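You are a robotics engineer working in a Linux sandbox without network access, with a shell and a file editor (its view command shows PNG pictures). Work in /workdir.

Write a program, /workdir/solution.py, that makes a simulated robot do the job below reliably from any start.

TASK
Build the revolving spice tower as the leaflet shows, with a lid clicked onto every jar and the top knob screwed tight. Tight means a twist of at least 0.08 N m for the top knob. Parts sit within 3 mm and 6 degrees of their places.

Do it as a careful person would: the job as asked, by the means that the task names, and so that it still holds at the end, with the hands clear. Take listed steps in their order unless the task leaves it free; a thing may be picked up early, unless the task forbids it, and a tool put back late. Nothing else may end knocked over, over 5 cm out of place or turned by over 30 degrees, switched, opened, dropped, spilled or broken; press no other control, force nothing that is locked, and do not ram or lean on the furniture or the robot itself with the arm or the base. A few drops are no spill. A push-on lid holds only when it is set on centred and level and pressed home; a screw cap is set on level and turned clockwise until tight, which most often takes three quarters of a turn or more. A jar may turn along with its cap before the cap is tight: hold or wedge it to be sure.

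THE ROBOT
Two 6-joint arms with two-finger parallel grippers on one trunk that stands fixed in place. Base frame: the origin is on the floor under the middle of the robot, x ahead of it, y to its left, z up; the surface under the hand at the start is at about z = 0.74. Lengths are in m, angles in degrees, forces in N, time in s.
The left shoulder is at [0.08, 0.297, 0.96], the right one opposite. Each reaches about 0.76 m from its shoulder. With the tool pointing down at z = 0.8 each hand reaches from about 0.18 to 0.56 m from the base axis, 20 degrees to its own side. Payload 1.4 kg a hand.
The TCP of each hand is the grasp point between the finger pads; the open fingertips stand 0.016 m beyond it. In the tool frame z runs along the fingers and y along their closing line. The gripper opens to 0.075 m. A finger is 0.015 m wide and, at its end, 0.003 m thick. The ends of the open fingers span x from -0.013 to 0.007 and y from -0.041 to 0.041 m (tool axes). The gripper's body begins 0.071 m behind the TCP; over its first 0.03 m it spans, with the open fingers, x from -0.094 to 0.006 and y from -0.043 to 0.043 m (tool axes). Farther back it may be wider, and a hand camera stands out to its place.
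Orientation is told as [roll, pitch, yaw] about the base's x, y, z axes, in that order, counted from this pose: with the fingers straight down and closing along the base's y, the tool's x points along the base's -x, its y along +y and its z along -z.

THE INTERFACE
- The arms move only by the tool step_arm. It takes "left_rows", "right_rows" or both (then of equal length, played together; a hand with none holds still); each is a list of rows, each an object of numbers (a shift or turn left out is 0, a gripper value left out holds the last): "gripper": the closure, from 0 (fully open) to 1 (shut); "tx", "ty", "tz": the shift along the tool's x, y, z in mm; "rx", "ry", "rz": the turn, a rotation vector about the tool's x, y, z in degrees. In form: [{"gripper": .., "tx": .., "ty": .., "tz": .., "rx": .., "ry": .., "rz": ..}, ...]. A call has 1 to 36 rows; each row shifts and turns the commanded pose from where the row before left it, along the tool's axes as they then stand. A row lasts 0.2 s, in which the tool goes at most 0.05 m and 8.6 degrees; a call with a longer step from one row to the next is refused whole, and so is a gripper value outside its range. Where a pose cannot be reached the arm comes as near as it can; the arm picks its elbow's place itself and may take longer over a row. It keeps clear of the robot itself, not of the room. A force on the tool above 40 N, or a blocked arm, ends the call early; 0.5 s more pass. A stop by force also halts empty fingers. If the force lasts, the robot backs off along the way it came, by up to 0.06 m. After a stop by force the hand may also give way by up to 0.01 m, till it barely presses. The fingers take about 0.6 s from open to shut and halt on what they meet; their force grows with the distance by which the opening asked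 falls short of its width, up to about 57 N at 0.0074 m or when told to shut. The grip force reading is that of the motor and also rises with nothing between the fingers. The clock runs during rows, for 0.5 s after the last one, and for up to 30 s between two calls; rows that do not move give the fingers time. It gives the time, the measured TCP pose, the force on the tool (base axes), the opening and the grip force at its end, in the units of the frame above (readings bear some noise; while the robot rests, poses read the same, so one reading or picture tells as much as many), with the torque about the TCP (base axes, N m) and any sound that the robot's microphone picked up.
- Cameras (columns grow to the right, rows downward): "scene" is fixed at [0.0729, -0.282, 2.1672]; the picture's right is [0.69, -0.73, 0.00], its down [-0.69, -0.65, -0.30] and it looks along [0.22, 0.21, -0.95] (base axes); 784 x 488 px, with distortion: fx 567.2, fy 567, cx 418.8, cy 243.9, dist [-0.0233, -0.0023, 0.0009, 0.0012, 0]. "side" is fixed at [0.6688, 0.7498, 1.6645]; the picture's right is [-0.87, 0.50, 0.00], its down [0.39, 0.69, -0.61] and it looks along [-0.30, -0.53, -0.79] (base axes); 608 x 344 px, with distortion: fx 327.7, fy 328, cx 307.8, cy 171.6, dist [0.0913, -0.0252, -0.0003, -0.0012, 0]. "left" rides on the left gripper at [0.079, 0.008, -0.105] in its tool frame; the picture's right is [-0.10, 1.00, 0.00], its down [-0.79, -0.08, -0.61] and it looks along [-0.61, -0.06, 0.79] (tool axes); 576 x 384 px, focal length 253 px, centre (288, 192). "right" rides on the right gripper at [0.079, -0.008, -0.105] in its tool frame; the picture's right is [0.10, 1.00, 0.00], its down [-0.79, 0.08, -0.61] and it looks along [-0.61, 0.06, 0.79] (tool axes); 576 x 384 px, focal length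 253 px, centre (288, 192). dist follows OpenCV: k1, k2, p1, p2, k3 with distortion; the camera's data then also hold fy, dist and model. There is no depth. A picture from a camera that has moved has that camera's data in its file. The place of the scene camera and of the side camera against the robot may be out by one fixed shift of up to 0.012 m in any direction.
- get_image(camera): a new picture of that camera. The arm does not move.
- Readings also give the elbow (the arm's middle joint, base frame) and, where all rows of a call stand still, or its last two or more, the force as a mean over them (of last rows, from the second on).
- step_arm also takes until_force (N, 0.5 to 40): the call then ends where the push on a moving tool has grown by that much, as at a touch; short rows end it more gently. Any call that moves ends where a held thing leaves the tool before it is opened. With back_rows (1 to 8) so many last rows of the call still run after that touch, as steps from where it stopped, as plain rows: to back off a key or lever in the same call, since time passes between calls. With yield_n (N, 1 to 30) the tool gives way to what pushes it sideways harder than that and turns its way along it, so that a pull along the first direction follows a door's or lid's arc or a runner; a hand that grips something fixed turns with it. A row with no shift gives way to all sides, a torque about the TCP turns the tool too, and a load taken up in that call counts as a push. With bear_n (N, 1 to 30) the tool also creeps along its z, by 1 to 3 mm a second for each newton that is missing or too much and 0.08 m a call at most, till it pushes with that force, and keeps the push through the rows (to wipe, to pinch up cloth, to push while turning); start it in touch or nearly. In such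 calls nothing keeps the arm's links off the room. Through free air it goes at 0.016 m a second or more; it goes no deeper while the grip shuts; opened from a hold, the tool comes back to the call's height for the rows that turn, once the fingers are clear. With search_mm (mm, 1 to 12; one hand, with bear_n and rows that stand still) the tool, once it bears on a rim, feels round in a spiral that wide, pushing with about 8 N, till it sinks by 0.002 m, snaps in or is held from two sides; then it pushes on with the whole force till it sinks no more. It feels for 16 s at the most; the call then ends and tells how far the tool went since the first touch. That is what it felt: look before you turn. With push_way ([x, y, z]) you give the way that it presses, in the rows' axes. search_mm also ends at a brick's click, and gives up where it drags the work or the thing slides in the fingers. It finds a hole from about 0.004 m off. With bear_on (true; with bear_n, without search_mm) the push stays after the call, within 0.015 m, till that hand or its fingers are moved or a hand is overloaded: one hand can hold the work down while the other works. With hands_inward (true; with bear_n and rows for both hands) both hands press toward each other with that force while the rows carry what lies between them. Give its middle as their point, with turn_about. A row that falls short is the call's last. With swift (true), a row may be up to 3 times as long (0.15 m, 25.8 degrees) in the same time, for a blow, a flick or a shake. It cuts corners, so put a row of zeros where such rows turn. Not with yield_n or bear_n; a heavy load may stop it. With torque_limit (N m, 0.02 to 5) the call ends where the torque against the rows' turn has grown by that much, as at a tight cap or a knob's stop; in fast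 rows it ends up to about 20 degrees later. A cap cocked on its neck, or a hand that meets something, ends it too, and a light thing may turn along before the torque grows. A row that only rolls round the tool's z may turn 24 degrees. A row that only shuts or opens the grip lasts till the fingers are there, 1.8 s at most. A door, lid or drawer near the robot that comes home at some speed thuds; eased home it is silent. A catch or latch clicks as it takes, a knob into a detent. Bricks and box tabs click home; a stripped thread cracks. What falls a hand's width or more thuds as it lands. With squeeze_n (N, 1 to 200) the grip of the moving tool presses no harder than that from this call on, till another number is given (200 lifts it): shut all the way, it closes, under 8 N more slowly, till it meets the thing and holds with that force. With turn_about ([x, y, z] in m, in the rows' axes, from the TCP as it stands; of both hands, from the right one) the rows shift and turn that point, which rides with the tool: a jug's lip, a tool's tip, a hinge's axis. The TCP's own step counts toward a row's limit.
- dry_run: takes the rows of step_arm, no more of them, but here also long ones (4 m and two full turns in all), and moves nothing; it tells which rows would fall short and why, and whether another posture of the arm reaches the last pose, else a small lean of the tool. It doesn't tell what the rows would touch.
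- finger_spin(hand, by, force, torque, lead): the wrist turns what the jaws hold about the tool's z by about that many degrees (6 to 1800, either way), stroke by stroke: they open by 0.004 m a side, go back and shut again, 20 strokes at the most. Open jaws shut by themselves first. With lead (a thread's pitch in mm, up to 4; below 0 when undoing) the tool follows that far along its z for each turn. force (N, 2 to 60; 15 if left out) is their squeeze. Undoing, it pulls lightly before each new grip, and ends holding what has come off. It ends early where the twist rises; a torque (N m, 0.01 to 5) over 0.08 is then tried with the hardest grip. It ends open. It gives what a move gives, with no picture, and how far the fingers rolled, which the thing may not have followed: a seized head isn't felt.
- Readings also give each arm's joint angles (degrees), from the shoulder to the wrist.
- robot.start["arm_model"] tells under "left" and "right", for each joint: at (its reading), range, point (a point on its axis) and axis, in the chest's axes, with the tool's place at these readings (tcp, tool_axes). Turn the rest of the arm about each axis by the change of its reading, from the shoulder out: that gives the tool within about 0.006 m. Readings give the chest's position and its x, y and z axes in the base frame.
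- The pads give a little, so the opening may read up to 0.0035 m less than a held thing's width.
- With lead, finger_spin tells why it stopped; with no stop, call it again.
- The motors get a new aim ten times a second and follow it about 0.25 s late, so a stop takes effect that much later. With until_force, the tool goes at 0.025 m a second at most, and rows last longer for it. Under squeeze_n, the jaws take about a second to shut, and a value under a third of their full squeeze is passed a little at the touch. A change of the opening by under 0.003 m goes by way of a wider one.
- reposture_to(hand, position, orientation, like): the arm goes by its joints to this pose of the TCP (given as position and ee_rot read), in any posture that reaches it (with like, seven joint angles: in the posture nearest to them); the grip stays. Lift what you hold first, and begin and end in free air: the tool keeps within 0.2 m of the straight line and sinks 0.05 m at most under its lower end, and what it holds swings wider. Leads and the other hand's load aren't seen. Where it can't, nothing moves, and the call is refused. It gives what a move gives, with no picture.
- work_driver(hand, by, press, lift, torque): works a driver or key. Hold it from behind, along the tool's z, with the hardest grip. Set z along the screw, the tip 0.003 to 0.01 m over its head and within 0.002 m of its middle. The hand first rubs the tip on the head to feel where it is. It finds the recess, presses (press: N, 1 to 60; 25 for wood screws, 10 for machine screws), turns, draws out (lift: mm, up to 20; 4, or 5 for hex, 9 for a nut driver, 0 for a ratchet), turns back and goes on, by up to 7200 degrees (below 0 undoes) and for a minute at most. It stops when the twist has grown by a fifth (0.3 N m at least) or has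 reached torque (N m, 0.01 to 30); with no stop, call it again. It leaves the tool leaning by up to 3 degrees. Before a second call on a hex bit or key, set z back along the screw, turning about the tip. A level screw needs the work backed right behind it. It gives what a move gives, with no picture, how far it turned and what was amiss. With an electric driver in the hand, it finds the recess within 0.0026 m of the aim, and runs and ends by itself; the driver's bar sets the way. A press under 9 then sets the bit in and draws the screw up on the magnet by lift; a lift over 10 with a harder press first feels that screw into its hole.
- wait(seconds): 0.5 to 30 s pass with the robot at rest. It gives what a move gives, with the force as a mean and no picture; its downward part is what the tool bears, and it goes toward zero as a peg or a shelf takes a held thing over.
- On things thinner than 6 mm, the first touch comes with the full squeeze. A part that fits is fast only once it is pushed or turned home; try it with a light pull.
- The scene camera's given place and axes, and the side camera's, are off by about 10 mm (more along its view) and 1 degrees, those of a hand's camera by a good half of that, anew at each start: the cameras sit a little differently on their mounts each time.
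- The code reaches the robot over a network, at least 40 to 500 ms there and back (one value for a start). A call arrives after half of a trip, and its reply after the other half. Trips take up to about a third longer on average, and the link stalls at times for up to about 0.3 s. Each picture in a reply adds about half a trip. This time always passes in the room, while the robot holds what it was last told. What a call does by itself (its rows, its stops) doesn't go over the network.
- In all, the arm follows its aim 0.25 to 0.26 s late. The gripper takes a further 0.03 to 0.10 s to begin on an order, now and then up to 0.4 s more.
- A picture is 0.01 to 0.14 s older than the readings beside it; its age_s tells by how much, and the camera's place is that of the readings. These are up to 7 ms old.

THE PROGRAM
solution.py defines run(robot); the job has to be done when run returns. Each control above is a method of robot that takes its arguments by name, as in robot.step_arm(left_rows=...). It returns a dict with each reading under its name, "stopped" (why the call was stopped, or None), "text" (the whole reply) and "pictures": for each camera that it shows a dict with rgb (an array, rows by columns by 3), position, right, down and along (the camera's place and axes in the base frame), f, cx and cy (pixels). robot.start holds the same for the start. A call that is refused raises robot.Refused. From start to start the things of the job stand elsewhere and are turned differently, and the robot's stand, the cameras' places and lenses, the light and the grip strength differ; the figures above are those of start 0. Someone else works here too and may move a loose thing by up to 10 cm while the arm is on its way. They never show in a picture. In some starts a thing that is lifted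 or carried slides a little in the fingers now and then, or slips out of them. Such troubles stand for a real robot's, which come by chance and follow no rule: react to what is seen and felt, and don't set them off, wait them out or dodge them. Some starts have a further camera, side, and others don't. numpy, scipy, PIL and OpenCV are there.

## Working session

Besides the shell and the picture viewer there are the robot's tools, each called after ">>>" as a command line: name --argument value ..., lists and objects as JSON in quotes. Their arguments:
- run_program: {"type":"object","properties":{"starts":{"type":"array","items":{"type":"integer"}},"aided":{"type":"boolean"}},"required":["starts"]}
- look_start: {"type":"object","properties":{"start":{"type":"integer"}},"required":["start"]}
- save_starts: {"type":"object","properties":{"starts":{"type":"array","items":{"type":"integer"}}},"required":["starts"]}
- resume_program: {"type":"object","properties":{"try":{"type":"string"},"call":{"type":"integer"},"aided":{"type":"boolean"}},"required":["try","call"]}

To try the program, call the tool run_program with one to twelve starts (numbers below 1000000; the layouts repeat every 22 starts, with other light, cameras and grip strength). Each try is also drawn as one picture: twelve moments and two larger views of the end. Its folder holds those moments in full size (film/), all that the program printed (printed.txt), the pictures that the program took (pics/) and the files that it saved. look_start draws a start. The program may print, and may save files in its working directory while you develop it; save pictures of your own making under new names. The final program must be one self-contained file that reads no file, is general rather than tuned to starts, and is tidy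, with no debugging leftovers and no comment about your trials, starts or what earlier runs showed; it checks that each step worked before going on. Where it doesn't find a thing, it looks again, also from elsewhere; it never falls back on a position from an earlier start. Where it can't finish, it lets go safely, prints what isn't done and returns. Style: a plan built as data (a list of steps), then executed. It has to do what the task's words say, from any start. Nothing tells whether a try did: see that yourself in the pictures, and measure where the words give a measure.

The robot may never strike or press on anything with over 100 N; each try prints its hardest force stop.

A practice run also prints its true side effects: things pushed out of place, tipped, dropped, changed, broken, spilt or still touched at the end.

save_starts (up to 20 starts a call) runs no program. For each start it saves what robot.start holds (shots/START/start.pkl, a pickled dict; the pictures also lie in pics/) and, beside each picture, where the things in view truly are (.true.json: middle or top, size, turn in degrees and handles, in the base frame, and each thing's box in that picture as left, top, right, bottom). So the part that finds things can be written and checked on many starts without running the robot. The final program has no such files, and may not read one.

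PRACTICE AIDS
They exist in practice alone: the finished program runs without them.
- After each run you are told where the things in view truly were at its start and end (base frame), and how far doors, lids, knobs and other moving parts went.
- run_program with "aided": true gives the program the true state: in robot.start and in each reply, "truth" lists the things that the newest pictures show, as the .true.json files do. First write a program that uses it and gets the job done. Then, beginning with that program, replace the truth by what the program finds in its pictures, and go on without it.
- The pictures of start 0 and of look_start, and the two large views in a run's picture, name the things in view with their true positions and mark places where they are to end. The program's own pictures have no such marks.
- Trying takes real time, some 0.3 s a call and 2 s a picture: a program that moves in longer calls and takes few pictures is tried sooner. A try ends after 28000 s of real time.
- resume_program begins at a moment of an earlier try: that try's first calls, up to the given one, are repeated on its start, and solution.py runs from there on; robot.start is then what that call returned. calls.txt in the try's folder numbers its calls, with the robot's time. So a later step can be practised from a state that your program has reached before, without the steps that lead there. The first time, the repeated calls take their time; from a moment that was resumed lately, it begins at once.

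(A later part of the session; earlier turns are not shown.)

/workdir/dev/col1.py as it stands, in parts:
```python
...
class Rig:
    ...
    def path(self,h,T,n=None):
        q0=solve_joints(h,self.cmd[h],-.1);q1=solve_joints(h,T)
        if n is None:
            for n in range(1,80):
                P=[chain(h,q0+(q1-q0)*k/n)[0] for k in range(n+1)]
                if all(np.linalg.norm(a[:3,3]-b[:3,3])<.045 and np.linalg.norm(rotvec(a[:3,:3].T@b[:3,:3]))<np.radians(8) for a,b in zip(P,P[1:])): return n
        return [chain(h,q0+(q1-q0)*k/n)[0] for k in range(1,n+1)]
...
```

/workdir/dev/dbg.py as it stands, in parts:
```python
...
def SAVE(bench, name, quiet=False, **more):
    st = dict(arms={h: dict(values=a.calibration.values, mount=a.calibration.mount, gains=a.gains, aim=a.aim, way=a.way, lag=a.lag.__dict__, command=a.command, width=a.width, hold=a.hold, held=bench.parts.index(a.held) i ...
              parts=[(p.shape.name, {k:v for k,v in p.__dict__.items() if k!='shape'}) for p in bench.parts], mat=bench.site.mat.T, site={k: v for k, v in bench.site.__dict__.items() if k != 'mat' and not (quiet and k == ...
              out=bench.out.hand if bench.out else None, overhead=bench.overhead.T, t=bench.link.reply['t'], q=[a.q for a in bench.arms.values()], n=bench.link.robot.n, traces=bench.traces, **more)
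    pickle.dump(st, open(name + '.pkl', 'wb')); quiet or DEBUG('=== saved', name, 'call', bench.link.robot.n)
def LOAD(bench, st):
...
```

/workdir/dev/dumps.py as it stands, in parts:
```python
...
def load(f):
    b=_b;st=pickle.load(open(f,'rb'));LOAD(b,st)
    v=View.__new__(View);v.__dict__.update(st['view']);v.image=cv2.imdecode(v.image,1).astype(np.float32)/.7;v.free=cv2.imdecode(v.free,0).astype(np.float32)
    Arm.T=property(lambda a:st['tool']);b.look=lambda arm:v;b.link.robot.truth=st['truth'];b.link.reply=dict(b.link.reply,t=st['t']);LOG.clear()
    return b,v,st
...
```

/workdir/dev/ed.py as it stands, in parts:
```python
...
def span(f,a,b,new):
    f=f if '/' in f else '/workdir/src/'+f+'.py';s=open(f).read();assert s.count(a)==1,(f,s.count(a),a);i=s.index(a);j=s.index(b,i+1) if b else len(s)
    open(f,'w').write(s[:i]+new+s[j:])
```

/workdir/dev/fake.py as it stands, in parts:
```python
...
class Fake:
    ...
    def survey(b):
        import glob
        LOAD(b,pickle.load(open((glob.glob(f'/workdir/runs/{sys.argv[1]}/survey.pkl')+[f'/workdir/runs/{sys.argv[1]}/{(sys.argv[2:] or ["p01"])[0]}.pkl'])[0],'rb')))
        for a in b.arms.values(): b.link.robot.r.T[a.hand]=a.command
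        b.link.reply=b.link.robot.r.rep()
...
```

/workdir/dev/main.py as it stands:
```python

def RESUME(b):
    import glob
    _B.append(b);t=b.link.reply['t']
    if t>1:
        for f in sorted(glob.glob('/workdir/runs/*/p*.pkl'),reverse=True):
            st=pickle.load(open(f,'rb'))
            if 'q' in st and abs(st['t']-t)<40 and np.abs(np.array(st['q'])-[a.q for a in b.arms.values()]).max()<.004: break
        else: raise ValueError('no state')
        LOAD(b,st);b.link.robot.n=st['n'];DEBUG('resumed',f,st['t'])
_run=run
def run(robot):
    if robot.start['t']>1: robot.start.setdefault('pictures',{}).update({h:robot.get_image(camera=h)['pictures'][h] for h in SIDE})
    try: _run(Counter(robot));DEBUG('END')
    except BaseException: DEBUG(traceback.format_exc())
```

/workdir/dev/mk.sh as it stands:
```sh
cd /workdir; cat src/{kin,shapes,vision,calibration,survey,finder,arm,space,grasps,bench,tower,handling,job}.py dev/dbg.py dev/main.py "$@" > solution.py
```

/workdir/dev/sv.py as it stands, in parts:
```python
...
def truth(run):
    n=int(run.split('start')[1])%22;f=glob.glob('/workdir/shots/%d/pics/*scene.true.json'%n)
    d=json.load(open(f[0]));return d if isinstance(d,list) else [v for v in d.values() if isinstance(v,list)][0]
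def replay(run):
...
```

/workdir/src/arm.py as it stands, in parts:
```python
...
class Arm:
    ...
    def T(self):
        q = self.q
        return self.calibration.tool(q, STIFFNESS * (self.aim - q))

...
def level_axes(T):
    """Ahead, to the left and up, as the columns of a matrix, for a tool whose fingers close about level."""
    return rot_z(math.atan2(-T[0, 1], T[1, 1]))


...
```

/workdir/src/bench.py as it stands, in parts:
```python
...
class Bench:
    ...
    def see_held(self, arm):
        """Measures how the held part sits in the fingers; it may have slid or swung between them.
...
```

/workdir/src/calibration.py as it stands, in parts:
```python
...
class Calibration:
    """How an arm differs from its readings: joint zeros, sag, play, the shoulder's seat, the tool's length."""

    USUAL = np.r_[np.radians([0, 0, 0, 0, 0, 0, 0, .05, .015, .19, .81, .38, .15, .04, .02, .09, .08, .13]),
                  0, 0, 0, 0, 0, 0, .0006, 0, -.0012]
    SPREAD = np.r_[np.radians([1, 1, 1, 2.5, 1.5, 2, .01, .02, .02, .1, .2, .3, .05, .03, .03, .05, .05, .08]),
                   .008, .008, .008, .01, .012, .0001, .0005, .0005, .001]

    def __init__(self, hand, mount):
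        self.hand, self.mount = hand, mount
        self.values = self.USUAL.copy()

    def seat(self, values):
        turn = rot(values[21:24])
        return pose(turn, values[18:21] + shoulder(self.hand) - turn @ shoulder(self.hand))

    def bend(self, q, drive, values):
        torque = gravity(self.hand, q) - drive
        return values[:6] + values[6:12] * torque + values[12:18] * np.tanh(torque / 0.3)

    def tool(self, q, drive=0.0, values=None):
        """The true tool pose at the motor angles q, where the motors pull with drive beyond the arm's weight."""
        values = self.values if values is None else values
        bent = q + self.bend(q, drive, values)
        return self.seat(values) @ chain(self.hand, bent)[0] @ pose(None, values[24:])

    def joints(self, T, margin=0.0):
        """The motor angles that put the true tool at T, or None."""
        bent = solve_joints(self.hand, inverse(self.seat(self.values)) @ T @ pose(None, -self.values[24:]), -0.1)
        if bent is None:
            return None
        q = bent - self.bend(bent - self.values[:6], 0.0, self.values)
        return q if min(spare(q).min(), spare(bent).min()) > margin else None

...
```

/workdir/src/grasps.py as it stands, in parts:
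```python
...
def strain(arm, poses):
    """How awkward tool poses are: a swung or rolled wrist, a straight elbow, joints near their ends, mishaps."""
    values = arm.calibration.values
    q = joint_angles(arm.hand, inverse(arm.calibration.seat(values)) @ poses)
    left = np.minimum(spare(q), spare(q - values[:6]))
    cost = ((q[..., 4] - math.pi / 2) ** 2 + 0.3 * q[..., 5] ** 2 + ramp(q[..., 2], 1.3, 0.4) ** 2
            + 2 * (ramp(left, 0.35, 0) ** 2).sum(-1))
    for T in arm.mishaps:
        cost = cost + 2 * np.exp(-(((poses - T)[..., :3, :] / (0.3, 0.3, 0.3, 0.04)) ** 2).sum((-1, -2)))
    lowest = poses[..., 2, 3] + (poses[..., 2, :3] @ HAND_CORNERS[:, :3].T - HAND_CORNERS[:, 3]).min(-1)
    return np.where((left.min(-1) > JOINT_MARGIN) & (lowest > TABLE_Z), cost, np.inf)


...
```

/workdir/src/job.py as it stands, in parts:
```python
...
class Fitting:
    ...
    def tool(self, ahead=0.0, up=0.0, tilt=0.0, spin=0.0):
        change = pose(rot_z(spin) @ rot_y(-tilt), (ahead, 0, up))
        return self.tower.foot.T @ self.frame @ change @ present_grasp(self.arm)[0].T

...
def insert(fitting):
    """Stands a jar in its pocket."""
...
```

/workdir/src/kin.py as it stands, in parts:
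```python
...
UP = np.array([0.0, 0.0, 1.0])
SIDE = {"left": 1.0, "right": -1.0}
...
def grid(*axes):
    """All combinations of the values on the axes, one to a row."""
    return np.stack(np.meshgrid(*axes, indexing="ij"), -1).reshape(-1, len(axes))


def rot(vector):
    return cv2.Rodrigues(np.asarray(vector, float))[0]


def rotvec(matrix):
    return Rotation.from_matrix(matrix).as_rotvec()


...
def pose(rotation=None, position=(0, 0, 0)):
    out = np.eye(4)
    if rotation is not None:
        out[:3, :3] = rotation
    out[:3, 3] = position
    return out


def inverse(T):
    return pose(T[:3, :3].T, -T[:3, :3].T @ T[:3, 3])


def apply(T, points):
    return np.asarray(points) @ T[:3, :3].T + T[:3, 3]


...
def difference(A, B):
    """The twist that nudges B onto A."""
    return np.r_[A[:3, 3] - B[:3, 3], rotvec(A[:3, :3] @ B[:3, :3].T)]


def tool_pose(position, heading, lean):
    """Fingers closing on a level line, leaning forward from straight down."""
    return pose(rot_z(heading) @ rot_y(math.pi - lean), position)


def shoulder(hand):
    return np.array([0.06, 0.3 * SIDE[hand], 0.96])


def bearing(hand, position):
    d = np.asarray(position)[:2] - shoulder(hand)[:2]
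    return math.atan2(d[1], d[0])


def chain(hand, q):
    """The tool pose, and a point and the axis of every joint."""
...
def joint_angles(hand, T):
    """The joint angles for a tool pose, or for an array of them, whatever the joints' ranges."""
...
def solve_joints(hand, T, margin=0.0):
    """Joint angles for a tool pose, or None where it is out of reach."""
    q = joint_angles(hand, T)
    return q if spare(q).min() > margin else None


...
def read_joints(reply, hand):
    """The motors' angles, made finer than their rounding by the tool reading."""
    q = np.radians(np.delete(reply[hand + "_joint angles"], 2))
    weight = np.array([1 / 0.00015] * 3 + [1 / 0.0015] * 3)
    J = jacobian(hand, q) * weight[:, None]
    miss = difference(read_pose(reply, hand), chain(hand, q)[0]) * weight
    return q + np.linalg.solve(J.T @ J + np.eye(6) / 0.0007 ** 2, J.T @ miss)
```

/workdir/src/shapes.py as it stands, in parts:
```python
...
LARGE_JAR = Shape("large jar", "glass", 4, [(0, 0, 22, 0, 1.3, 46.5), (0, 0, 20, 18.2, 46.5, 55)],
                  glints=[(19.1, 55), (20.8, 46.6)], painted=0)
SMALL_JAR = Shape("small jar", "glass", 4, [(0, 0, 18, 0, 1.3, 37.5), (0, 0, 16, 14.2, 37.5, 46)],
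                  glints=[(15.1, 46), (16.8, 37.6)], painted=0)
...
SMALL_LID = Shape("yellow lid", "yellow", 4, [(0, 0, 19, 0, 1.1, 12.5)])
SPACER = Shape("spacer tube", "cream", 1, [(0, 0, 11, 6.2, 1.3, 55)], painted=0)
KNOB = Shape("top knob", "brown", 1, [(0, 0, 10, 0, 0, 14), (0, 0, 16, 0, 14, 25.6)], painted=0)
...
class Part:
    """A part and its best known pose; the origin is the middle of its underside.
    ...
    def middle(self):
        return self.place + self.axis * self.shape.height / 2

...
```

```bash
cd /workdir/dev; cat dumps.py se.py | head -60; ls ../runs | tr '\n' ' '; ls ../runs/021_start58 ../runs/021_start58/pics | head -40 | tr '\n' ' '; cat sv.py
```

```text
import sys,glob;sys.path.insert(0,'/workdir/dev')
from fake import *
import fake
fake.DUMPING=False
LOG=[];fake.DEBUG=lambda *a:LOG.append(a)
_b=Bench(Counter(Fake()));fake._B[:]=[_b]
def load(f):
    b=_b;st=pickle.load(open(f,'rb'));LOAD(b,st)
    v=View.__new__(View);v.__dict__.update(st['view']);v.image=cv2.imdecode(v.image,1).astype(np.float32)/.7;v.free=cv2.imdecode(v.free,0).astype(np.float32)
    Arm.T=property(lambda a:st['tool']);b.look=lambda arm:v;b.link.robot.truth=st['truth'];b.link.reply=dict(b.link.reply,t=st['t']);LOG.clear()
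    return b,v,st
def draw(view,parts,box=(200,90,400,290),sc=2,cols=((0,255,0),(255,0,255),(0,200,255))):
    o=cv2.resize(view.image.clip(0,255).astype(np.uint8),None,fx=sc,fy=sc,interpolation=cv2.INTER_CUBIC)
    for group,c in zip(parts,cols):
        for p in group if isinstance(group,list) else [group]:
            for w in view.project(apply(p.T,outline(p.shape,p.T,view,4)[0])):
                w=np.clip((w+.5)*sc-.5,-9999,9999);cv2.circle(o,(int(w[0]*16),int(w[1]*16)),12,c,-1,cv2.LINE_AA,4)
    return o[int(box[1]*sc):int(box[3]*sc),int(box[0]*sc):int(box[2]*sc)]
from dumps import *
import util
def loads(f):
    b=_b;st=pickle.load(open(f,'rb'));LOAD(b,st);V=[]
    for d in st['views']:
        v=View.__new__(View);v.__dict__.update(d);v.image=v.image.astype(np.float32);v.free=v.free.astype(np.float32);V.append(v)
    return b,V
from dumps import _b
if __name__=='__main__':
    ims=[]
    for f in sys.argv[4:]:
        b,V=loads('/workdir/runs/'+f);shape=[s for s in SHAPES if s.name==sys.argv[1]][0];p=Part(shape,pose(None,(float(sys.argv[2]),float(sys.argv[3]),.74)))
        marked=[with_patches(b.site,v,shape.colour,b.parts) for v in V];pl=likely_places(b.site,shape,marked);print(np.round(pl,3))
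        for x in pl[:3]: print([(round(s,2),q.place.round(3)) for s,q in recognise(b.site,[shape],x,marked,b.parts)])
        for v in best_views(V,p.middle,4):
            c=v.project(p.middle);im=draw(v,[p],(0,0,900,900),1)*(.5+.5*v.free[...,None]);ims.append(util.crop(im,*c,80,2))
    util.montage(ims,4)
003_start0 004_start1 004_start3 004_start6 004_start9 005_start22 005_start23 005_start24 005_start26 005_start27 005_start28 005_start29 005_start30 005_start32 005_start33 005_start34 005_start35 006_start22 006_start23 007_start22 007_start23 007_start24 007_start26 007_start31 007_start32 008_start22 008_start23 008_start24 008_start26 008_start31 008_start32 009_start23 009_start24 009_start26 010_start23 011_start23 012_start22 012_start23 012_start3 012_start32 013_start32 014_start32 015_start32 016_start22 016_start23 016_start3 016_start32 017_start22 017_start23 017_start24 017_start25 017_start3 017_start32 018_start22 018_start23 018_start24 018_start26 018_start32 018_start36 019_start44 019_start45 019_start47 019_start48 019_start54 019_start58 020_start48 021_start41 021_start42 021_start53 021_start58 021_start70 021_start80 ../runs/021_start58: calls.txt film film.png lag.pkl log.txt pics printed.txt solution.py  ../runs/021_start58/pics: 000_left.json 000_left.png 000_right.json 000_right.png 000_scene.json 000_scene.png 000_side.json 000_side.png 007_scene.json 007_scene.png 009_left.json 009_left.png 012_left.json 012_left.png 014_left.json 014_left.png 016_left.json 016_left.png 019_left.json 019_left.png 021_left.json 021_left.png 024_left.json 024_left.png 026_left.json 026_left.png 031_right.json 031_right.png 034_right.json # replays a run's survey offline
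import sys,glob,json;sys.path.insert(0,'/workdir/dev')
from fake import *
import fake,util
fake.DUMPING=False;LOG=[];fake.DEBUG=lambda *a:LOG.append(a)
def pic(f): d=json.load(open(f));d['rgb']=np.array(Image.open(f[:-4]+'png').convert('RGB'));return d
def truth(run):
    n=int(run.split('start')[1])%22;f=glob.glob('/workdir/shots/%d/pics/*scene.true.json'%n)
    d=json.load(open(f[0]));return d if isinstance(d,list) else [v for v in d.values() if isinstance(v,list)][0]
def replay(run):
    D='/workdir/runs/'+run;F=sorted(f for f in glob.glob(D+'/pics/*.json') if 'true' not in f);L=[]
    F.sort(key=lambda f:int(os.path.basename(f).split('_')[0]))
    with open(D+'/lag.pkl','rb') as f:
        try:
            while len(L)<40: L.append(pickle.load(f))
        except EOFError: pass
    r=Fake();r.start=dict(r.start);b=Bench(Counter(r));fake._B[:]=[b];b.V=[]
    b.link.picture=lambda c:pic([f for f in F if c in f][1]);b.park=lambda *a:0
    def tour(arm,space,sights):
        out=[]
        for f in [f for f in F if arm.hand in os.path.basename(f)][1:9]:
            v=View(arm.hand,pic(f));e=lambda l:np.linalg.norm(apply(chain(arm.hand,l[2])[0],arm.calibration.mount[:3,3])-v.eye)
            l=min([l for l in L if l[0]==arm.hand][:9],key=e);v.q=l[2];v.drive=STIFFNESS*(l[3]-l[2]);out.append(v)
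        M=np.mean([inverse(chain(arm.hand,v.q)[0])@v.T for v in out],0);arm.calibration.mount=arm.given=pose(rot(rotvec(M[:3,:3])),M[:3,3]);b.V+=out
        return out
    b.tour=tour
    return b
def report(b,run):
    T=truth(run);P=[];Q=[]
    for p in b.parts:
        t=min(T,key=lambda t:np.linalg.norm(np.array(t['centre'])-p.middle))
        if np.linalg.norm(t['centre']-p.middle)<.035:P.append(p.middle);Q.append(t['centre'])
    P,Q=np.array(P),np.array(Q);R=Rotation.align_vectors(Q-Q.mean(0),P-P.mean(0))[0];res=(Q-Q.mean(0)-R.apply(P-P.mean(0)))*1e3
    print(run,len(b.parts),len(P),'shift',((Q-P).mean(0)*1e3).round(1),'rot',R.as_rotvec(degrees=True).round(2),'res',res.std(0).round(1),np.abs(res).max().round(1))
    for a in b.arms.values():
        c=a.calibration;print('  ',a.hand,'mount',(c.mount[:3,3]*1e3).round(1),(difference(c.mount,a.given)*[1e3,1e3,1e3,57.3,57.3,57.3]).round(1),'z',((c.values-c.USUAL)/c.SPREAD).round(1))
if __name__=='__main__':
    for run in sys.argv[1:]:
        b=replay(run);b.survey();report(b,run)
```

```bash
cd /workdir/dev; cat > ga.py <<'E'
from sv import *
from dumps import _b as b
np.set_printoptions(precision=1)
for f in sorted(glob.glob('/workdir/runs/01[6789]*/p01.pkl'))+[sorted(glob.glob('/workdir/runs/021_start%d/search*.pkl'%k))[0] for k in(41,42,53,70)]:
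    run=f.split('/')[3];LOAD(b,pickle.load(open(f,'rb')));T=truth(run);P=[];Q=[]
    for p in b.parts:
        t=min(T,key=lambda t:np.linalg.norm(np.array(t['centre'])-p.middle))
        if np.linalg.norm(t['centre']-p.middle)<.035 and p.shape not in(SMALL_LID,KNOB):P.append(p.middle);Q.append(t['centre'])
    P,Q=np.array(P),np.array(Q)
    for _ in range(2):
        R=Rotation.align_vectors(Q-Q.mean(0),P-P.mean(0))[0].as_matrix();G=pose(R,Q.mean(0)-R@P.mean(0));res=Q-apply(G,P);k=np.linalg.norm(res,axis=1)<.008;P,Q=P[k],Q[k]
    print(run,'yaw %.1f res %.1f'%(np.degrees(rotvec(R))[2],res.std()*1e3))
    for a in b.arms.values():
        c=a.calibration;S=G@c.seat(c.values);s=SIDE[a.hand]
        E=[]
        for x,y,z,l in((.29,.26,.97,0),(.4,.2,.8,0),(.55,.05,.8,40),(.75,.3,.77,56)):
            q=solve_joints(a.hand,tool_pose((x,y*s,z),bearing(a.hand,(x,y*s)),math.radians(l)),-.1);E.append((difference(G@c.tool(q),chain(a.hand,q)[0])[:3]*1e3).round().astype(int))
        print('  ',a.hand[0],'sh',((apply(S,shoulder(a.hand))-shoulder(a.hand))*1e3).round().astype(int),'rot',np.degrees(rotvec(S[:3,:3])-UP*s*c.values[0]),'q',np.degrees(c.values[1:6]),*E)
E
python ga.py | sed -E 's/\[ +/[/g;s/ +/ /g'
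```

```text
016_start22 yaw -0.3 res 0.4
 l sh [7 -2 -2] rot [-0.1 -1.2 -0.7] q [0.3 0.3 1.6 1.8 -2.1] [0 4 2] [1 4 2] [-1 4 -5] [-1 -3 -8]
 r sh [3 -5 -3] rot [-0. -1. -0.3] q [0.2 -0.1 0.9 -0.6 5.9] [-2 0 1] [-1 -2 1] [-3 -5 -3] [-2 -2 -5]
016_start23 yaw -0.6 res 0.4
 l sh [11 -1 -4] rot [0. -0.5 -0.3] q [0.1 -0.5 3.1 0.7 -1.5] [0 3 3] [1 4 1] [0 6 -10] [-1 -2 -15]
 r sh [8 0 -3] rot [-0.1 -0.6 0.3] q [-0.1 -0.2 2. 0.8 0.4] [0 -3 2] [1 -4 2] [0 -5 -6] [-1 0 -10]
016_start3 yaw -0.4 res 0.3
 l sh [6 -1 -3] rot [0. -1.1 0.3] q [0.4 -0.2 1.7 -0.9 -2.5] [0 1 2] [1 3 1] [1 6 -6] [-1 2 -8]
 r sh [-7 -3 -2] rot [0.1 -1.2 0.5] q [0.3 -0.2 -1.4 1. 3. ] [-1 0 1] [0 1 1] [-4 2 4] [-4 3 5]
016_start32 yaw 0.4 res 0.3
 l sh [-4 -1 -2] rot [-0. -1. -0.] q [0.3 -0.4 -0.7 0.4 -0.3] [0 0 1] [1 0 1] [-1 0 1] [-3 0 1]
 r sh [10 -1 -2] rot [0. -0.9 0.3] q [0.2 0.1 2.1 1.2 0.8] [0 -4 2] [0 -5 2] [-1 -7 -7] [-1 1 -11]
017_start22 yaw -0.3 res 0.4
 l sh [7 -2 -2] rot [-0.1 -1.1 -0.7] q [0.3 0.3 1.5 1.8 -2.1] [0 4 2] [1 4 2] [-1 5 -5] [-1 -3 -8]
 r sh [3 -5 -3] rot [-0. -1.1 -0.3] q [0.3 -0.2 1. -0.6 5.9] [-2 0 2] [-1 -2 1] [-2 -5 -3] [-1 -2 -4]
017_start23 yaw -0.4 res 0.4
 l sh [11 -1 -4] rot [0. -0.5 -0.3] q [0.1 -0.7 3.3 0.7 -1.5] [0 3 2] [1 4 1] [0 5 -10] [-1 -2 -14]
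 r sh [8 0 -3] rot [-0. -0.6 0.2] q [-0.2 -0.2 2. 0.9 0.4] [0 -3 2] [1 -3 2] [0 -5 -6] [-1 1 -10]
017_start24 yaw 0.1 res 0.3
 l sh [3 1 -1] rot [-0.1 -0.9 -0.2] q [0.6 -0.2 0.9 0.3 0.4] [-1 1 2] [-1 2 2] [-3 3 -4] [-3 -1 -7]
 r sh [-3 3 -2] rot [0. -1.2 0. ] q [0.3 0.1 -0.9 0.1 -4.7] [0 -1 1] [2 -1 1] [0 -1 2] [-3 -1 2]
017_start25 yaw 0.2 res 0.3
 l sh [5 -1 -2] rot [0. -1.2 0.3] q [0.6 -0.2 1.4 -0.9 -2.5] [-1 1 2] [0 3 1] [0 6 -5] [-2 2 -8]
 r sh [-7 -3 -1] rot [0.1 -1.1 0.5] q [0.3 -0.1 -1.5 1. 2.9] [-1 -1 1] [0 1 1] [-5 1 4] [-4 3 5]
017_start3 yaw -0.6 res 0.3
 l sh [6 -1 -4] rot [-0. -1.2 0.3] q [0.4 -0.4 1.9 -0.9 -2.5] [0 1 2] [2 3 1] [1 6 -5] [-1 2 -8]
 r sh [-7 -3 -2] rot [0.1 -1.1 0.5] q [0.2 -0.1 -1.5 1. 3. ] [-1 0 1] [0 1 1] [-5 2 4] [-4 3 4]
017_start32 yaw 0.4 res 0.3
 l sh [-4 -1 -3] rot [-0.1 -0.9 -0.1] q [0.2 -0.5 -0.5 0.4 -0.3] [0 0 1] [2 -1 1] [-1 0 2] [-3 0 1]
 r sh [10 -1 -2] rot [0. -1. 0.4] q [0.2 0.2 2.1 1.2 0.8] [0 -4 2] [0 -5 2] [-1 -7 -7] [-1 1 -11]
018_start22 yaw -0.4 res 0.4
 l sh [7 -2 -2] rot [-0.1 -1.1 -0.6] q [0.3 0.1 1.7 1.8 -2.1] [0 4 2] [1 4 2] [-1 4 -5] [-1 -3 -8]
 r sh [3 -5 -3] rot [0. -1. -0.3] q [0.2 -0.4 1.2 -0.6 5.9] [-2 0 1] [0 -2 1] [-1 -4 -3] [0 -2 -4]
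018_start23 yaw -0.3 res 0.4
 l sh [11 -1 -4] rot [0. -0.5 -0.4] q [0. -0.6 3.2 0.7 -1.5] [0 3 3] [1 4 1] [0 5 -9] [-1 -2 -14]
 r sh [8 0 -3] rot [-0.1 -0.6 0.2] q [-0.2 -0.2 2.1 0.9 0.3] [0 -2 2] [1 -3 2] [0 -5 -6] [-1 0 -10]
018_start24 yaw 0.0 res 0.3
 l sh [3 1 -1] rot [-0.2 -1. -0.2] q [0.6 -0.1 0.9 0.3 0.4] [-1 1 2] [-1 2 2] [-3 3 -3] [-3 -2 -6]
 r sh [-3 3 -2] rot [-0. -1.2 0. ] q [0.2 0. -0.8 0.1 -4.7] [0 0 1] [2 -1 1] [0 -1 1] [-3 -1 2]
018_start26 yaw -0.5 res 0.3
 l sh [-4 0 2] rot [-0. -1. -0.4] q [0.4 0.5 -1.4 1.6 1.9] [-1 1 2] [-1 0 2] [-4 1 2] [-5 -2 1]
 r sh [8 -2 -7] rot [-0.1 -0.8 -0.3] q [0.3 -1.3 3.1 -0.9 0.8] [0 -1 2] [2 -3 0] [2 -7 -9] [0 -3 -11]
018_start32 yaw 0.4 res 0.3
 l sh [-4 -1 -1] rot [-0. -1. -0.1] q [0.2 -0.2 -0.9 0.4 -0.3] [0 0 1] [1 0 1] [-2 0 2] [-3 0 1]
 r sh [10 -1 -1] rot [0.1 -1. 0.4] q [0.3 0.2 2. 1.2 0.8] [0 -4 2] [0 -5 2] [-1 -7 -7] [-1 1 -11]
018_start36 yaw 1.2 res 0.8
 l sh [-22 1 -4] rot [0.1 -0.8 0.3] q [0.4 -1.9 -3.5 -1.2 -2.1] [0 -3 2] [3 -5 0] [-3 -6 12] [-7 3 16]
 r sh [15 1 -13] rot [0. -1.1 0.4] q [0.4 -2.1 5.3 1. -0.5] [2 -3 1] [7 -3 0] [7 -5 -12] [6 2 -15]
019_start44 yaw -0.2 res 0.3
 l sh [7 -2 -2] rot [-0. -1. -0.6] q [0.2 0.3 1.5 1.8 -2.1] [0 3 2] [1 4 2] [-1 4 -6] [-2 -3 -9]
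 r sh [3 -5 -3] rot [0. -1.1 -0.4] q [0.2 0. 0.8 -0.6 5.8] [-2 0 1] [-1 -2 1] [-3 -6 -3] [-2 -2 -5]
019_start45 yaw -0.2 res 0.3
 l sh [10 -1 -10] rot [0.1 -0.6 -0.3] q [0.1 -1.9 4.5 0.6 -1.5] [0 3 3] [4 3 0] [2 5 -11] [0 -1 -16]
 r sh [8 0 -4] rot [-0. -0.6 0.3] q [-0.2 -0.3 2.2 0.8 0.3] [0 -3 2] [1 -3 1] [0 -5 -7] [0 1 -10]
019_start47 yaw 0.4 res 0.3
 l sh [6 -1 -3] rot [-0. -1.1 0.3] q [0.4 -0.2 1.5 -0.9 -2.5] [0 1 2] [1 3 1] [0 6 -6] [-2 2 -9]
 r sh [-7 -3 -1] rot [0.1 -1.1 0.4] q [0.2 -0. -1.5 1. 3. ] [-1 -1 1] [-1 1 1] [-4 1 4] [-4 2 5]
019_start48 yaw 0.1 res 0.3
 l sh [-4 0 1] rot [0. -1.1 -0.4] q [0.3 0.2 -1.2 1.4 1.8] [-1 1 2] [0 1 2] [-4 1 2] [-5 -1 1]
 r sh [9 -2 -5] rot [-0.1 -0.9 -0.3] q [0. -0.5 2.7 -0.9 0.8] [-1 -1 1] [1 -4 1] [1 -7 -8] [0 -3 -12]
019_start54 yaw 0.9 res 0.3
 l sh [-5 -1 -2] rot [-0. -0.9 0. ] q [0.5 -0.4 -0.7 0.4 -0.4] [0 -1 2] [1 -1 1] [-1 0 2] [-4 0 2]
 r sh [9 0 -5] rot [0. -0.9 0.3] q [0.2 -0.7 2.8 1.2 0.7] [0 -4 2] [2 -4 1] [1 -5 -7] [1 1 -11]
019_start58 yaw 1.4 res 0.4
 l sh [-21 2 -2] rot [0.1 -1. 0.2] q [-0. -0.6 -4.5 -1.1 -2. ] [-2 -2 1] [0 -3 0] [-6 -4 12] [-9 3 15]
 r sh [13 1 -9] rot [-0.1 -1.2 0.4] q [0.4 -1.4 4.5 1. -0.3] [0 -3 2] [3 -4 0] [3 -5 -13] [2 3 -17]
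021_start41 yaw -0.0 res 0.4
 l sh [3 2 -1] rot [0.1 -0.8 0.2] q [-0. 0.3 0.6 -1. -0.3] [-1 1 1] [-1 3 1] [-2 6 -3] [-2 2 -5]
 r sh [8 0 -2] rot [-0.1 -0.8 -0.6] q [0.2 0.1 1.8 -1.3 -1. ] [-1 0 1] [0 -4 1] [0 -8 -6] [-1 -4 -9]
021_start42 yaw 1.9 res 0.4
 l sh [-12 4 1] rot [0.3 -1. 0.6] q [0.3 0.2 -3. -2.2 1.1] [-2 -3 1] [-2 -1 1] [-6 1 5] [-7 5 8]
 r sh [16 1 -7] rot [-0.2 -0.8 0.3] q [0.2 -0.5 4.5 0.8 -1. ] [0 -3 2] [2 -5 1] [2 -8 -13] [1 1 -18]
021_start53 yaw -0.0 res 0.4
 l sh [4 -1 -1] rot [0.1 -0.7 0.4] q [-0. 0.3 0.8 -0.8 0.2] [-2 0 2] [-1 2 1] [-2 5 -4] [-3 2 -7]
 r sh [-7 -1 -1] rot [-0.1 -0.3 0.1] q [-0.7 0.1 -1.6 0.8 3.3] [-2 1 1] [-1 1 1] [-4 2 4] [-4 1 5]
021_start70 yaw -0.0 res 0.3
 l sh [-4 0 1] rot [0. -1. -0.3] q [0.3 0.4 -1.4 1.5 1.8] [-1 1 1] [-1 1 1] [-4 1 2] [-5 -1 1]
 r sh [9 -2 -2] rot [-0.1 -0.8 -0.4] q [-0. 0.1 2.1 -0.8 0.9] [-1 -1 1] [0 -4 1] [-1 -8 -7] [-1 -3 -11]
```

```bash
cd /workdir
cd dev; python - <<'E'
import re
s=open('ga.py').read()
s=s.replace("        E=[]\n","        E=[];q=read_joints(pickle.load(open('/workdir/shots/%d/start.pkl'%(int(run.split('start')[1])%22),'rb')),a.hand);print(run,a.hand[0],chain(a.hand,q)[0][:3,3]*1e3,difference(G@c.tool(q),chain(a.hand,q)[0])[:3]*1e3,end='\\n' if s<0 else ' ');continue\n").replace("    print(run,'yaw","    0 and print(run,'yaw").replace("01[6789]","01[89]")
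exec(s)
E
```

```text
018_start22 l [294.1 263.9 974. ] [-0.7  3.3  1.5] 018_start22 r [270.3 -31.7 974.8] [ 0.3 -2.8 -0.5]
018_start23 l [ 308.1  339.2 1000.1] [-0.8 -0.6  2.6] 018_start23 r [ 309.5 -372.7  972.3] [-0.7  1.1  2.2]
018_start24 l [ 279.3  182.5 1008. ] [-0.8  2.   1.7] 018_start24 r [ 290.  -422.7  971.9] [-0.8 -2.1  0.6]
018_start26 l [316.7 102.  976.1] [-0.2 -1.7  0. ] 018_start26 r [ 298.7 -148.2  975.3] [ 0.1 -4.1  1.1]
018_start32 l [241.2 485.8 972.4] [-1.9  2.8  0.3] 018_start32 r [ 312.2 -120.4  974.8] [ 1.5 -6.8  0.5]
018_start36 l [307.4 384.5 973.4] [-0.1  6.8  2.1] 018_start36 r [ 321.7 -277.  1001.2] [ 0.3 -1.8  1.1]
019_start44 l [294.1 263.9 974. ] [-0.4  2.9  1.5] 019_start44 r [270.3 -31.7 974.8] [ 0.7 -3.  -0.8]
019_start45 l [ 308.1  339.2 1000.1] [-1.2 -0.4  2.8] 019_start45 r [ 309.5 -372.7  972.3] [-0.6  1.   2. ]
019_start47 l [334.5 210.4 974.2] [-0.6  1.8  1.9] 019_start47 r [265.4 -67.6 973.8] [-2.5  3.1 -0.2]
019_start48 l [316.7 102.  976.1] [-0.3 -1.5  0.1] 019_start48 r [ 298.7 -148.2  975.3] [-0.1 -4.4  0.8]
019_start54 l [241.2 485.8 972.4] [-2.   2.6  0.7] 019_start54 r [ 312.2 -120.4  974.8] [ 1.7 -6.4  0.2]
019_start58 l [307.4 384.5 973.4] [-1.3  7.4  1.1] 019_start58 r [ 321.7 -277.  1001.2] [-1.4 -1.3  1.6]
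021_start41 l [280.1 437.4 971.6] [ 0.5 -1.4  1. ] 021_start41 r [ 307.3 -137.9  976.6] [-0.1 -3.6  0.8]
021_start42 l [281.8 437.1 994.6] [-0.7  4.7  1.2] 021_start42 r [ 320.6 -230.8 1007.8] [-0.8 -4.   1.3]
021_start53 l [325.5 225.  973.7] [-1.4  0.4  1.6] 021_start53 r [ 292.6 -419.2  971.9] [-2.2 -2.   1.5]
021_start70 l [316.7 102.  976.1] [-0.1 -1.4 -0.2] 021_start70 r [ 298.7 -148.2  975.3] [-0.1 -4.5  0.8]
```

```bash
cd /workdir/dev; python - <<'E'
s=open('ga.py').read()
s=s.replace("        E=[]\n","        C[int(run.split('start')[1])%22,a.hand]=(copy.deepcopy(c),G);continue\n").replace("    print(run,'yaw","    0 and print(run,'yaw")
C={}
exec(s)
out=[]
for x,y,z,h in grid([.22,.26,.3,.35,.4],[.2,.25,.3,.33,.36],[.8,.9,.97,1.05],[-20,0,20]):
    E=[]
    for (n,hand),(c,G) in C.items():
        s=SIDE[hand];q=solve_joints(hand,tool_pose((x,y*s,z),math.radians(h)*s,0),-.3)
        if q is None: break
        E.append(difference(G@c.tool(q),chain(hand,q)[0])[:3]*(1e3,1e3*s,1e3))
    else: out.append((np.linalg.norm(np.std(E,0)),(x,y,z,h),np.mean(E,0),np.std(E,0)))
for o in sorted(out,key=lambda o:o[0])[:6]: print(round(o[0],2),*np.array(o[1]).tolist(),o[2],o[3])
np.set_printoptions(precision=2)
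V=np.array([c.values for c,G in C.values()]);print(len(V));print(np.degrees(V[:,:18].mean(0)),np.degrees(V[:,:18].std(0)),V[:,24:].mean(0)*1e3,V[:,24:].std(0)*1e3,sep='\n')
E
```

```text
0.65 0.4 0.3 0.97 0.0 [-0.8  0.4  1.5] [0.3 0.5 0.2]
0.81 0.35 0.3 0.97 0.0 [-0.8  0.5  1.7] [0.3 0.7 0.3]
0.83 0.4 0.3 0.9 0.0 [-0.3  0.5  1.5] [0.6 0.5 0.2]
0.94 0.4 0.3 0.97 -20.0 [-0.8  0.6  1.5] [0.7 0.5 0.3]
0.98 0.4 0.3 0.97 20.0 [-0.8  0.3  1.5] [0.6 0.7 0.3]
1.04 0.4 0.3 0.9 20.0 [-0.3  0.4  1.5] [0.7 0.7 0.3]
20
[ 0.02  0.15 -0.21  0.75  0.08  0.09  0.    0.06  0.02  0.21  0.83  0.3   0.18  0.04  0.02  0.11  0.08  0.11]
[0.67 0.27 0.57 2.4  1.07 2.25 0.   0.01 0.01 0.03 0.04 0.08 0.02 0.   0.   0.02 0.01 0.02]
[ 0.57  0.06 -1.25]
[0.14 0.15 0.33]
```

```bash
cd /workdir; python - <<'E'
import sys;sys.path.insert(0,'dev');from ed import *
span('calibration','    """How an arm differs from its readings','    def bend','''    """How an arm differs from its readings: joint zeros, sag, play, the shoulder's seat, the tool's length.

    The seat is told from where it would make the tool's place read true in the middle of the arm's range.
    """

    USUAL = np.r_[np.radians([0, .2, 0, 0, 0, 0, 0, .055, .015, .2, .82, .32, .17, .04, .02, .1, .08, .12]),
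                  -.0008, 0, .0015, 0, -.016, 0, .0006, 0, -.0012]
    SPREAD = np.r_[np.radians([.5, .35, .3, 3, 1.5, 3, .01, .02, .02, .07, .12, .2, .05, .03, .03, .05, .05, .08]),
                   .0015, .0015, .0015, .003, .006, .0001, .0005, .0005, .001]

    def __init__(self, hand, mount):
        self.hand, self.mount = hand, mount
        self.values = self.USUAL.copy()
        self.middle = tool_pose((0.4, 0.3 * SIDE[hand], 0.97), 0, 0)
        self.seat = functools.lru_cache(64)(self.seat)

    def seat(self, *values):
        values, q = np.array(values), joint_angles(self.hand, self.middle)
        turn, place = rot(values[21:24]), apply(chain(self.hand, q + self.bend(q, 0.0, values))[0], values[24:])
        return pose(turn, values[18:21] + self.middle[:3, 3] - turn @ place)

''')
E
grep -n "seat(" src/*.py | grep -v nearest; sed -i 's/\.seat(values)/.seat(*values)/; s/\.seat(self\.values)/.seat(*self.values)/' src/*.py; bash dev/mk.sh; cd dev; cat > sv4.py <<'E'
from sv import *
np.set_printoptions(precision=1)
for run in sys.argv[1:]:
    b=replay(run);b.survey();T=truth(run);E=[]
    for p in b.parts:
        t=min(T,key=lambda t:np.linalg.norm(np.array(t['centre'])-p.middle))
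        if np.linalg.norm(t['centre']-p.middle)<.02:E.append(p.middle-t['centre'])
    E=np.array(E)*1e3;z=np.array([(a.calibration.values-Calibration.USUAL)/Calibration.SPREAD for a in b.arms.values()])
    print(run,len(b.parts),E.mean(0),E.std(0),*[np.degrees(a.calibration.values[[0,1,2,3,22]]) for a in b.arms.values()],'z',np.abs(z).max(1),np.abs(z).argmax(1),flush=True)
    b.link.robot.n=0;b.out=None;fake.SAVE(b,'/tmp/sv_'+run,True)
E
(timeout 560 python sv4.py 019_start45 018_start23 018_start36 019_start58 021_start58 021_start80 021_start53 > /tmp/a1 2>&1 &  timeout 560 python sv4.py 018_start26 019_start48 021_start70 019_start54 018_start32 021_start42 021_start41 > /tmp/a2 2>&1; wait); cat /tmp/a1 /tmp/a2 | sed -E 's/\[ +/[/g;s/ +/ /g'
```

```text
src/calibration.py:50:    def seat(self, *values):
src/calibration.py:63:        return self.seat(values) @ chain(self.hand, bent)[0] @ pose(None, values[24:])
src/calibration.py:67:        bent = solve_joints(self.hand, inverse(self.seat(self.values)) @ T @ pose(None, -self.values[24:]), -0.1)
src/grasps.py:68:    q = joint_angles(arm.hand, inverse(arm.calibration.seat(values)) @ poses)
src/space.py:89:        joints = apply(arm.calibration.seat(values), chain(arm.hand, q + values[:6])[1])
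019_start45 21 [-0. 0.2 0.1] [0.4 0.3 0.3] [0.3 0. -0.8 3.5 -0.6] [0.3 -0.1 -0.1 2. -0.6] z [2.7 1. ] [2 1]
018_start23 21 [-0.1 0.3 0.1] [0.4 0.3 0.5] [0.3 0.1 -0.2 2.9 -0.6] [0.2 -0.1 -0.1 2. -0.7] z [1.3 1.1] [15 15]
018_start36 21 [-0.3 -1. 0.4] [1.4 0.5 0.8] [-0.2 0.3 -0.6 -4.5 -0.9] [0.2 0.1 -0.8 4.2 -1.2] z [2.1 2.6] [2 2]
019_start58 21 [0.2 -1.2 0.2] [0.7 0.6 0.2] [-0. -0. -0.1 -5. -1. ] [0.3 0.2 -0.6 3.8 -1.1] z [1.7 2. ] [3 2]
021_start58 21 [0.3 -1.2 0.2] [0.8 0.5 0.2] [-0.1 0.4 -0.1 -5.1 -1. ] [0.3 0.4 0.1 3.1 -1.3] z [1.7 1. ] [3 3]
021_start80 21 [0.4 -1.1 -0.1] [1.2 0.5 1.2] [-0.2 0.2 0. -5.1 -1. ] [0.2 0.2 0.1 3.3 -1.3] z [1.7 1.1] [3 22]
021_start53 20 [0.5 0.2 0.2] [0.6 0.5 0.2] [-0.3 0. 0.1 1. -0.7] [0. -0.5 -0. -1.6 -0.3] z [0.7 1.9] [12 1]
018_start26 21 [-0.1 0.1 0.2] [0.5 0.5 0.2] [0.2 0.4 0.2 -1.2 -1. ] [-0.3 0.2 -0.6 2.5 -0.8] z [1. 1.9] [4 2]
019_start48 21 [-0.3 0. 0.2] [0.6 0.5 0.2] [0.3 0.3 0.1 -1.1 -1. ] [-0.2 0. -0.2 2.4 -0.8] z [1. 0.8] [4 2]
021_start70 21 [-0.3 0. 0.2] [0.6 0.5 0.2] [0.2 0.3 0.1 -1.1 -1. ] [-0.3 0. 0. 2.2 -0.8] z [1. 0.8] [4 15]
019_start54 21 [-0.2 0.8 0.3] [0.3 0.2 0.3] [0. 0.4 -0.2 -0.9 -1. ] [0.3 0.2 -0.3 2.5 -0.9] z [0.6 1.5] [24 8]
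018_start32 21 [-0. 0.7 0.3] [0.3 0.3 0.3] [0.1 0.2 -0. -1. -1. ] [0.3 0.2 0. 2.2 -1. ] z [0.6 0.8] [19 4]
021_start42 21 [0.3 -0.2 0.1] [0.6 0.5 0.3] [-0.5 0.3 0.1 -2.9 -1.1] [0.2 0.1 -0.2 4.3 -0.9] z [1.7 1.4] [21 3]
021_start41 21 [-0.2 -0.1 0.1] [0.4 0.5 0.4] [-0.3 0. 0.1 0.7 -0.8] [-0.5 0.2 0. 1.9 -0.9] z [0.8 1.1] [21 15]
```

```bash
cd /workdir/dev; sed -e 's/^for run in/Calibration.SPREAD[24:]=.003;Calibration.SPREAD[2]=math.radians(.2)\nfor run in/' -e "s/,'z',np.abs/,*[(a.calibration.values[24:]-Calibration.USUAL[24:])*1e3 for a in b.arms.values()],'z',np.abs/" -e "s#/tmp/sv_#/tmp/sw_#" -e 's/E.mean(0),//' sv4.py > sv5.py
(timeout 560 python sv5.py 019_start45 018_start23 018_start36 019_start58 021_start58 021_start80 021_start53 > /tmp/a1 2>&1 &  timeout 560 python sv5.py 018_start26 019_start48 021_start70 019_start54 018_start32 021_start42 021_start41 > /tmp/a2 2>&1; wait); cat /tmp/a1 /tmp/a2 | sed -E 's/\[ +/[/g;s/ +/ /g'
```

```text
019_start45 21 [0.4 0.3 0.3] [0.3 -0. -0.2 3. -0.6] [0.3 -0.1 -0. 1.9 -0.6] [-0.2 0.7 -6.4] [0.4 -0.1 -0.7] z [2.1 0.9] [26 22]
018_start23 21 [0.4 0.3 0.5] [0.3 0. -0.1 2.8 -0.6] [0.2 -0.1 -0. 1.9 -0.7] [-0. -0.1 -2. ] [0.2 0.2 -0.9] z [1.1 1. ] [15 15]
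018_start36 21 [1.3 0.5 0.7] [-0.2 0.3 -0.3 -4.8 -0.9] [0.2 0. -0.3 3.9 -1.3] [-0.1 -0. -1.8] [-0.3 1.2 -2.6] z [1.6 1.7] [3 2]
019_start58 21 [0.7 0.6 0.2] [-0. -0. -0. -5. -1.] [0.3 0.2 -0.3 3.6 -1.1] [0.2 0.5 -0.6] [-0.1 0.8 -0.6] z [1.7 1.9] [3 7]
021_start58 21 [0.8 0.5 0.2] [-0.1 0.4 -0. -5.2 -1. ] [0.3 0.4 0. 3.2 -1.3] [0.5 -0.1 -1.1] [-0.6 0.3 -0.2] z [1.7 1.1] [3 3]
021_start80 21 [1.2 0.5 1.2] [-0.2 0.2 -0. -5.1 -1. ] [0.2 0.2 0. 3.4 -1.3] [0.1 0.2 -0.1] [-0.4 0.6 -0.1] z [1.7 1.1] [3 3]
021_start53 20 [0.6 0.5 0.2] [-0.3 0.1 0. 1.1 -0.7] [0.1 -0.4 -0. -1.6 -0.3] [0.3 0.7 -0.4] [0.3 -0. 0.5] z [0.8 1.8] [12 1]
018_start26 21 [0.5 0.5 0.2] [0.2 0.4 0.1 -1.1 -1. ] [-0.3 0.2 -0.2 2.2 -0.8] [0.3 -0. 0.8] [0.1 -0.1 -2.3] z [1. 1.2] [4 2]
019_start48 21 [0.6 0.5 0.2] [0.3 0.3 0. -1. -1. ] [-0.2 0. -0.1 2.3 -0.8] [-0.1 0.3 0.2] [0. -0. -1.4] z [1. 0.8] [4 3]
021_start70 21 [0.6 0.5 0.2] [0.2 0.3 0.1 -1. -1. ] [-0.3 0. -0. 2.2 -0.8] [-0.2 -0.1 0.5] [-0.2 0.2 0.7] z [1. 0.8] [4 15]
019_start54 21 [0.3 0.3 0.3] [0. 0.4 -0.1 -1. -1. ] [0.3 0.1 -0.1 2.3 -0.9] [-0.6 -0.1 -1.3] [-0.5 -0.1 -1.7] z [0.5 1.5] [1 8]
018_start32 21 [0.3 0.3 0.3] [0.1 0.2 -0. -1. -1. ] [0.3 0.2 0. 2.2 -1. ] [-0.2 0.1 0.5] [-0.2 0.3 0.2] z [0.6 0.8] [19 8]
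021_start42 21 [0.6 0.5 0.3] [-0.5 0.3 0. -2.9 -1.1] [0.2 0.1 -0.1 4.1 -0.9] [0.2 0.3 0.1] [-0.3 0.5 -1.4] z [1.7 1.4] [21 3]
021_start41 21 [0.4 0.5 0.4] [-0.3 0. 0. 0.8 -0.8] [-0.5 0.2 0. 1.9 -0.9] [0. 0.3 1.1] [0.2 -0.1 -0.1] z [0.8 1.2] [21 15]
```

```bash
cd /workdir/dev; cat > h9.py <<'E'
# held jars vs truth under other calibrations
from dumps import *
np.set_printoptions(precision=1)
for run in sys.argv[1:]:
  cals={k:pickle.load(open('/tmp/%s_%s.pkl'%(k,run),'rb'))['arms'] for k in('sv','sw')};R=collections.defaultdict(list)
  for f in sorted(glob.glob('/workdir/runs/%s/d*_held.pkl'%run)):
    b,v,st=load(f);arm=b.holder
    if arm.held.shape not in(LARGE_JAR,SMALL_JAR,SPACER):continue
    ts=[t for t in st['truth'] if np.linalg.norm(np.array(t['centre'])-arm.held.middle)<.025 and 'lid' not in t['name']]
    if not ts or len(R[arm.hand])>11: continue
    h0=arm.hold;b.see_held(arm);row=[(arm.hold-h0)[:3,3]*1e3]
    for k,c in cals.items():
        arm.calibration.values=c[arm.hand]['values'];T=arm.calibration.tool(v.q,v.drive)@c[arm.hand]['mount']@inverse(arm.calibration.mount)
        row.append((ts[0]['centre']-Part(arm.held.shape,T@arm.hold).middle)@level_axes(T)*1e3)
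    R[arm.hand].append(row)
  for h,r in R.items(): print(run,h,len(r),*[str(m)+'±'+str(s) for m,s in zip(np.median(r,0),np.std(r,0))],flush=True)
E
(python h9.py 019_start45 019_start58 >/tmp/a1 2>&1 & python h9.py 019_start48 019_start54 > /tmp/a2 2>&1; wait); cat /tmp/a1 /tmp/a2 | sed -E 's/\[ +/[/g;s/ +/ /g'
```

```text
019_start45 left 12 [-0.8 -0.1 2.5]±[1.1 0.1 1.2] [-0.4 -0.2 0.5]±[1.4 0.6 0.8] [3.9 -0.3 0.9]±[3.6 0.9 0.9]
019_start45 right 6 [0.2 0. -0.4]±[0.6 0.2 0.7] [0.7 -0.4 -0.4]±[1.1 0.2 1. ] [1. -0.4 -0.4]±[1.1 0.2 1.2]
019_start58 right 2 [-1.5 -0.2 3.7]±[1.2 0.1 0.9] [-2. -0.2 0.2]±[0.7 0.1 0.8] [-0.6 -0.1 0.1]±[0.6 0.2 0.9]
019_start58 left 12 [-0.4 -0.3 4.5]±[1.6 0.2 3.8] [-0.5 1.5 2.9]±[3.5 0.6 1.2] [-0.4 1.6 3.1]±[3.5 0.6 1.2]
019_start48 right 12 [-0.6 0. 0.6]±[0.7 0.1 0.5] [-0.2 0.1 0.1]±[1. 0.6 0.4] [0.9 0.1 0.3]±[1.1 0.6 0.4]
019_start48 left 5 [0.4 -0.1 -1.4]±[1.1 0.1 0.6] [0.7 0.1 -1.2]±[0.4 0.5 0.7] [0.5 0.2 -1.2]±[0.4 0.5 0.7]
019_start54 left 8 [-0.6 -0.1 -0.3]±[0.7 0.1 0.6] [0.2 -0.5 -0.6]±[0.8 0.7 0.4] [0.3 -0.5 -0.6]±[0.9 0.8 0.4]
019_start54 right 11 [-0.1 -0. -0.2]±[0.9 0.2 0.9] [0.2 -0.5 0. ]±[1.5 0.8 0.5] [1.2 -0.7 0.3]±[1.4 0.8 0.5]
```

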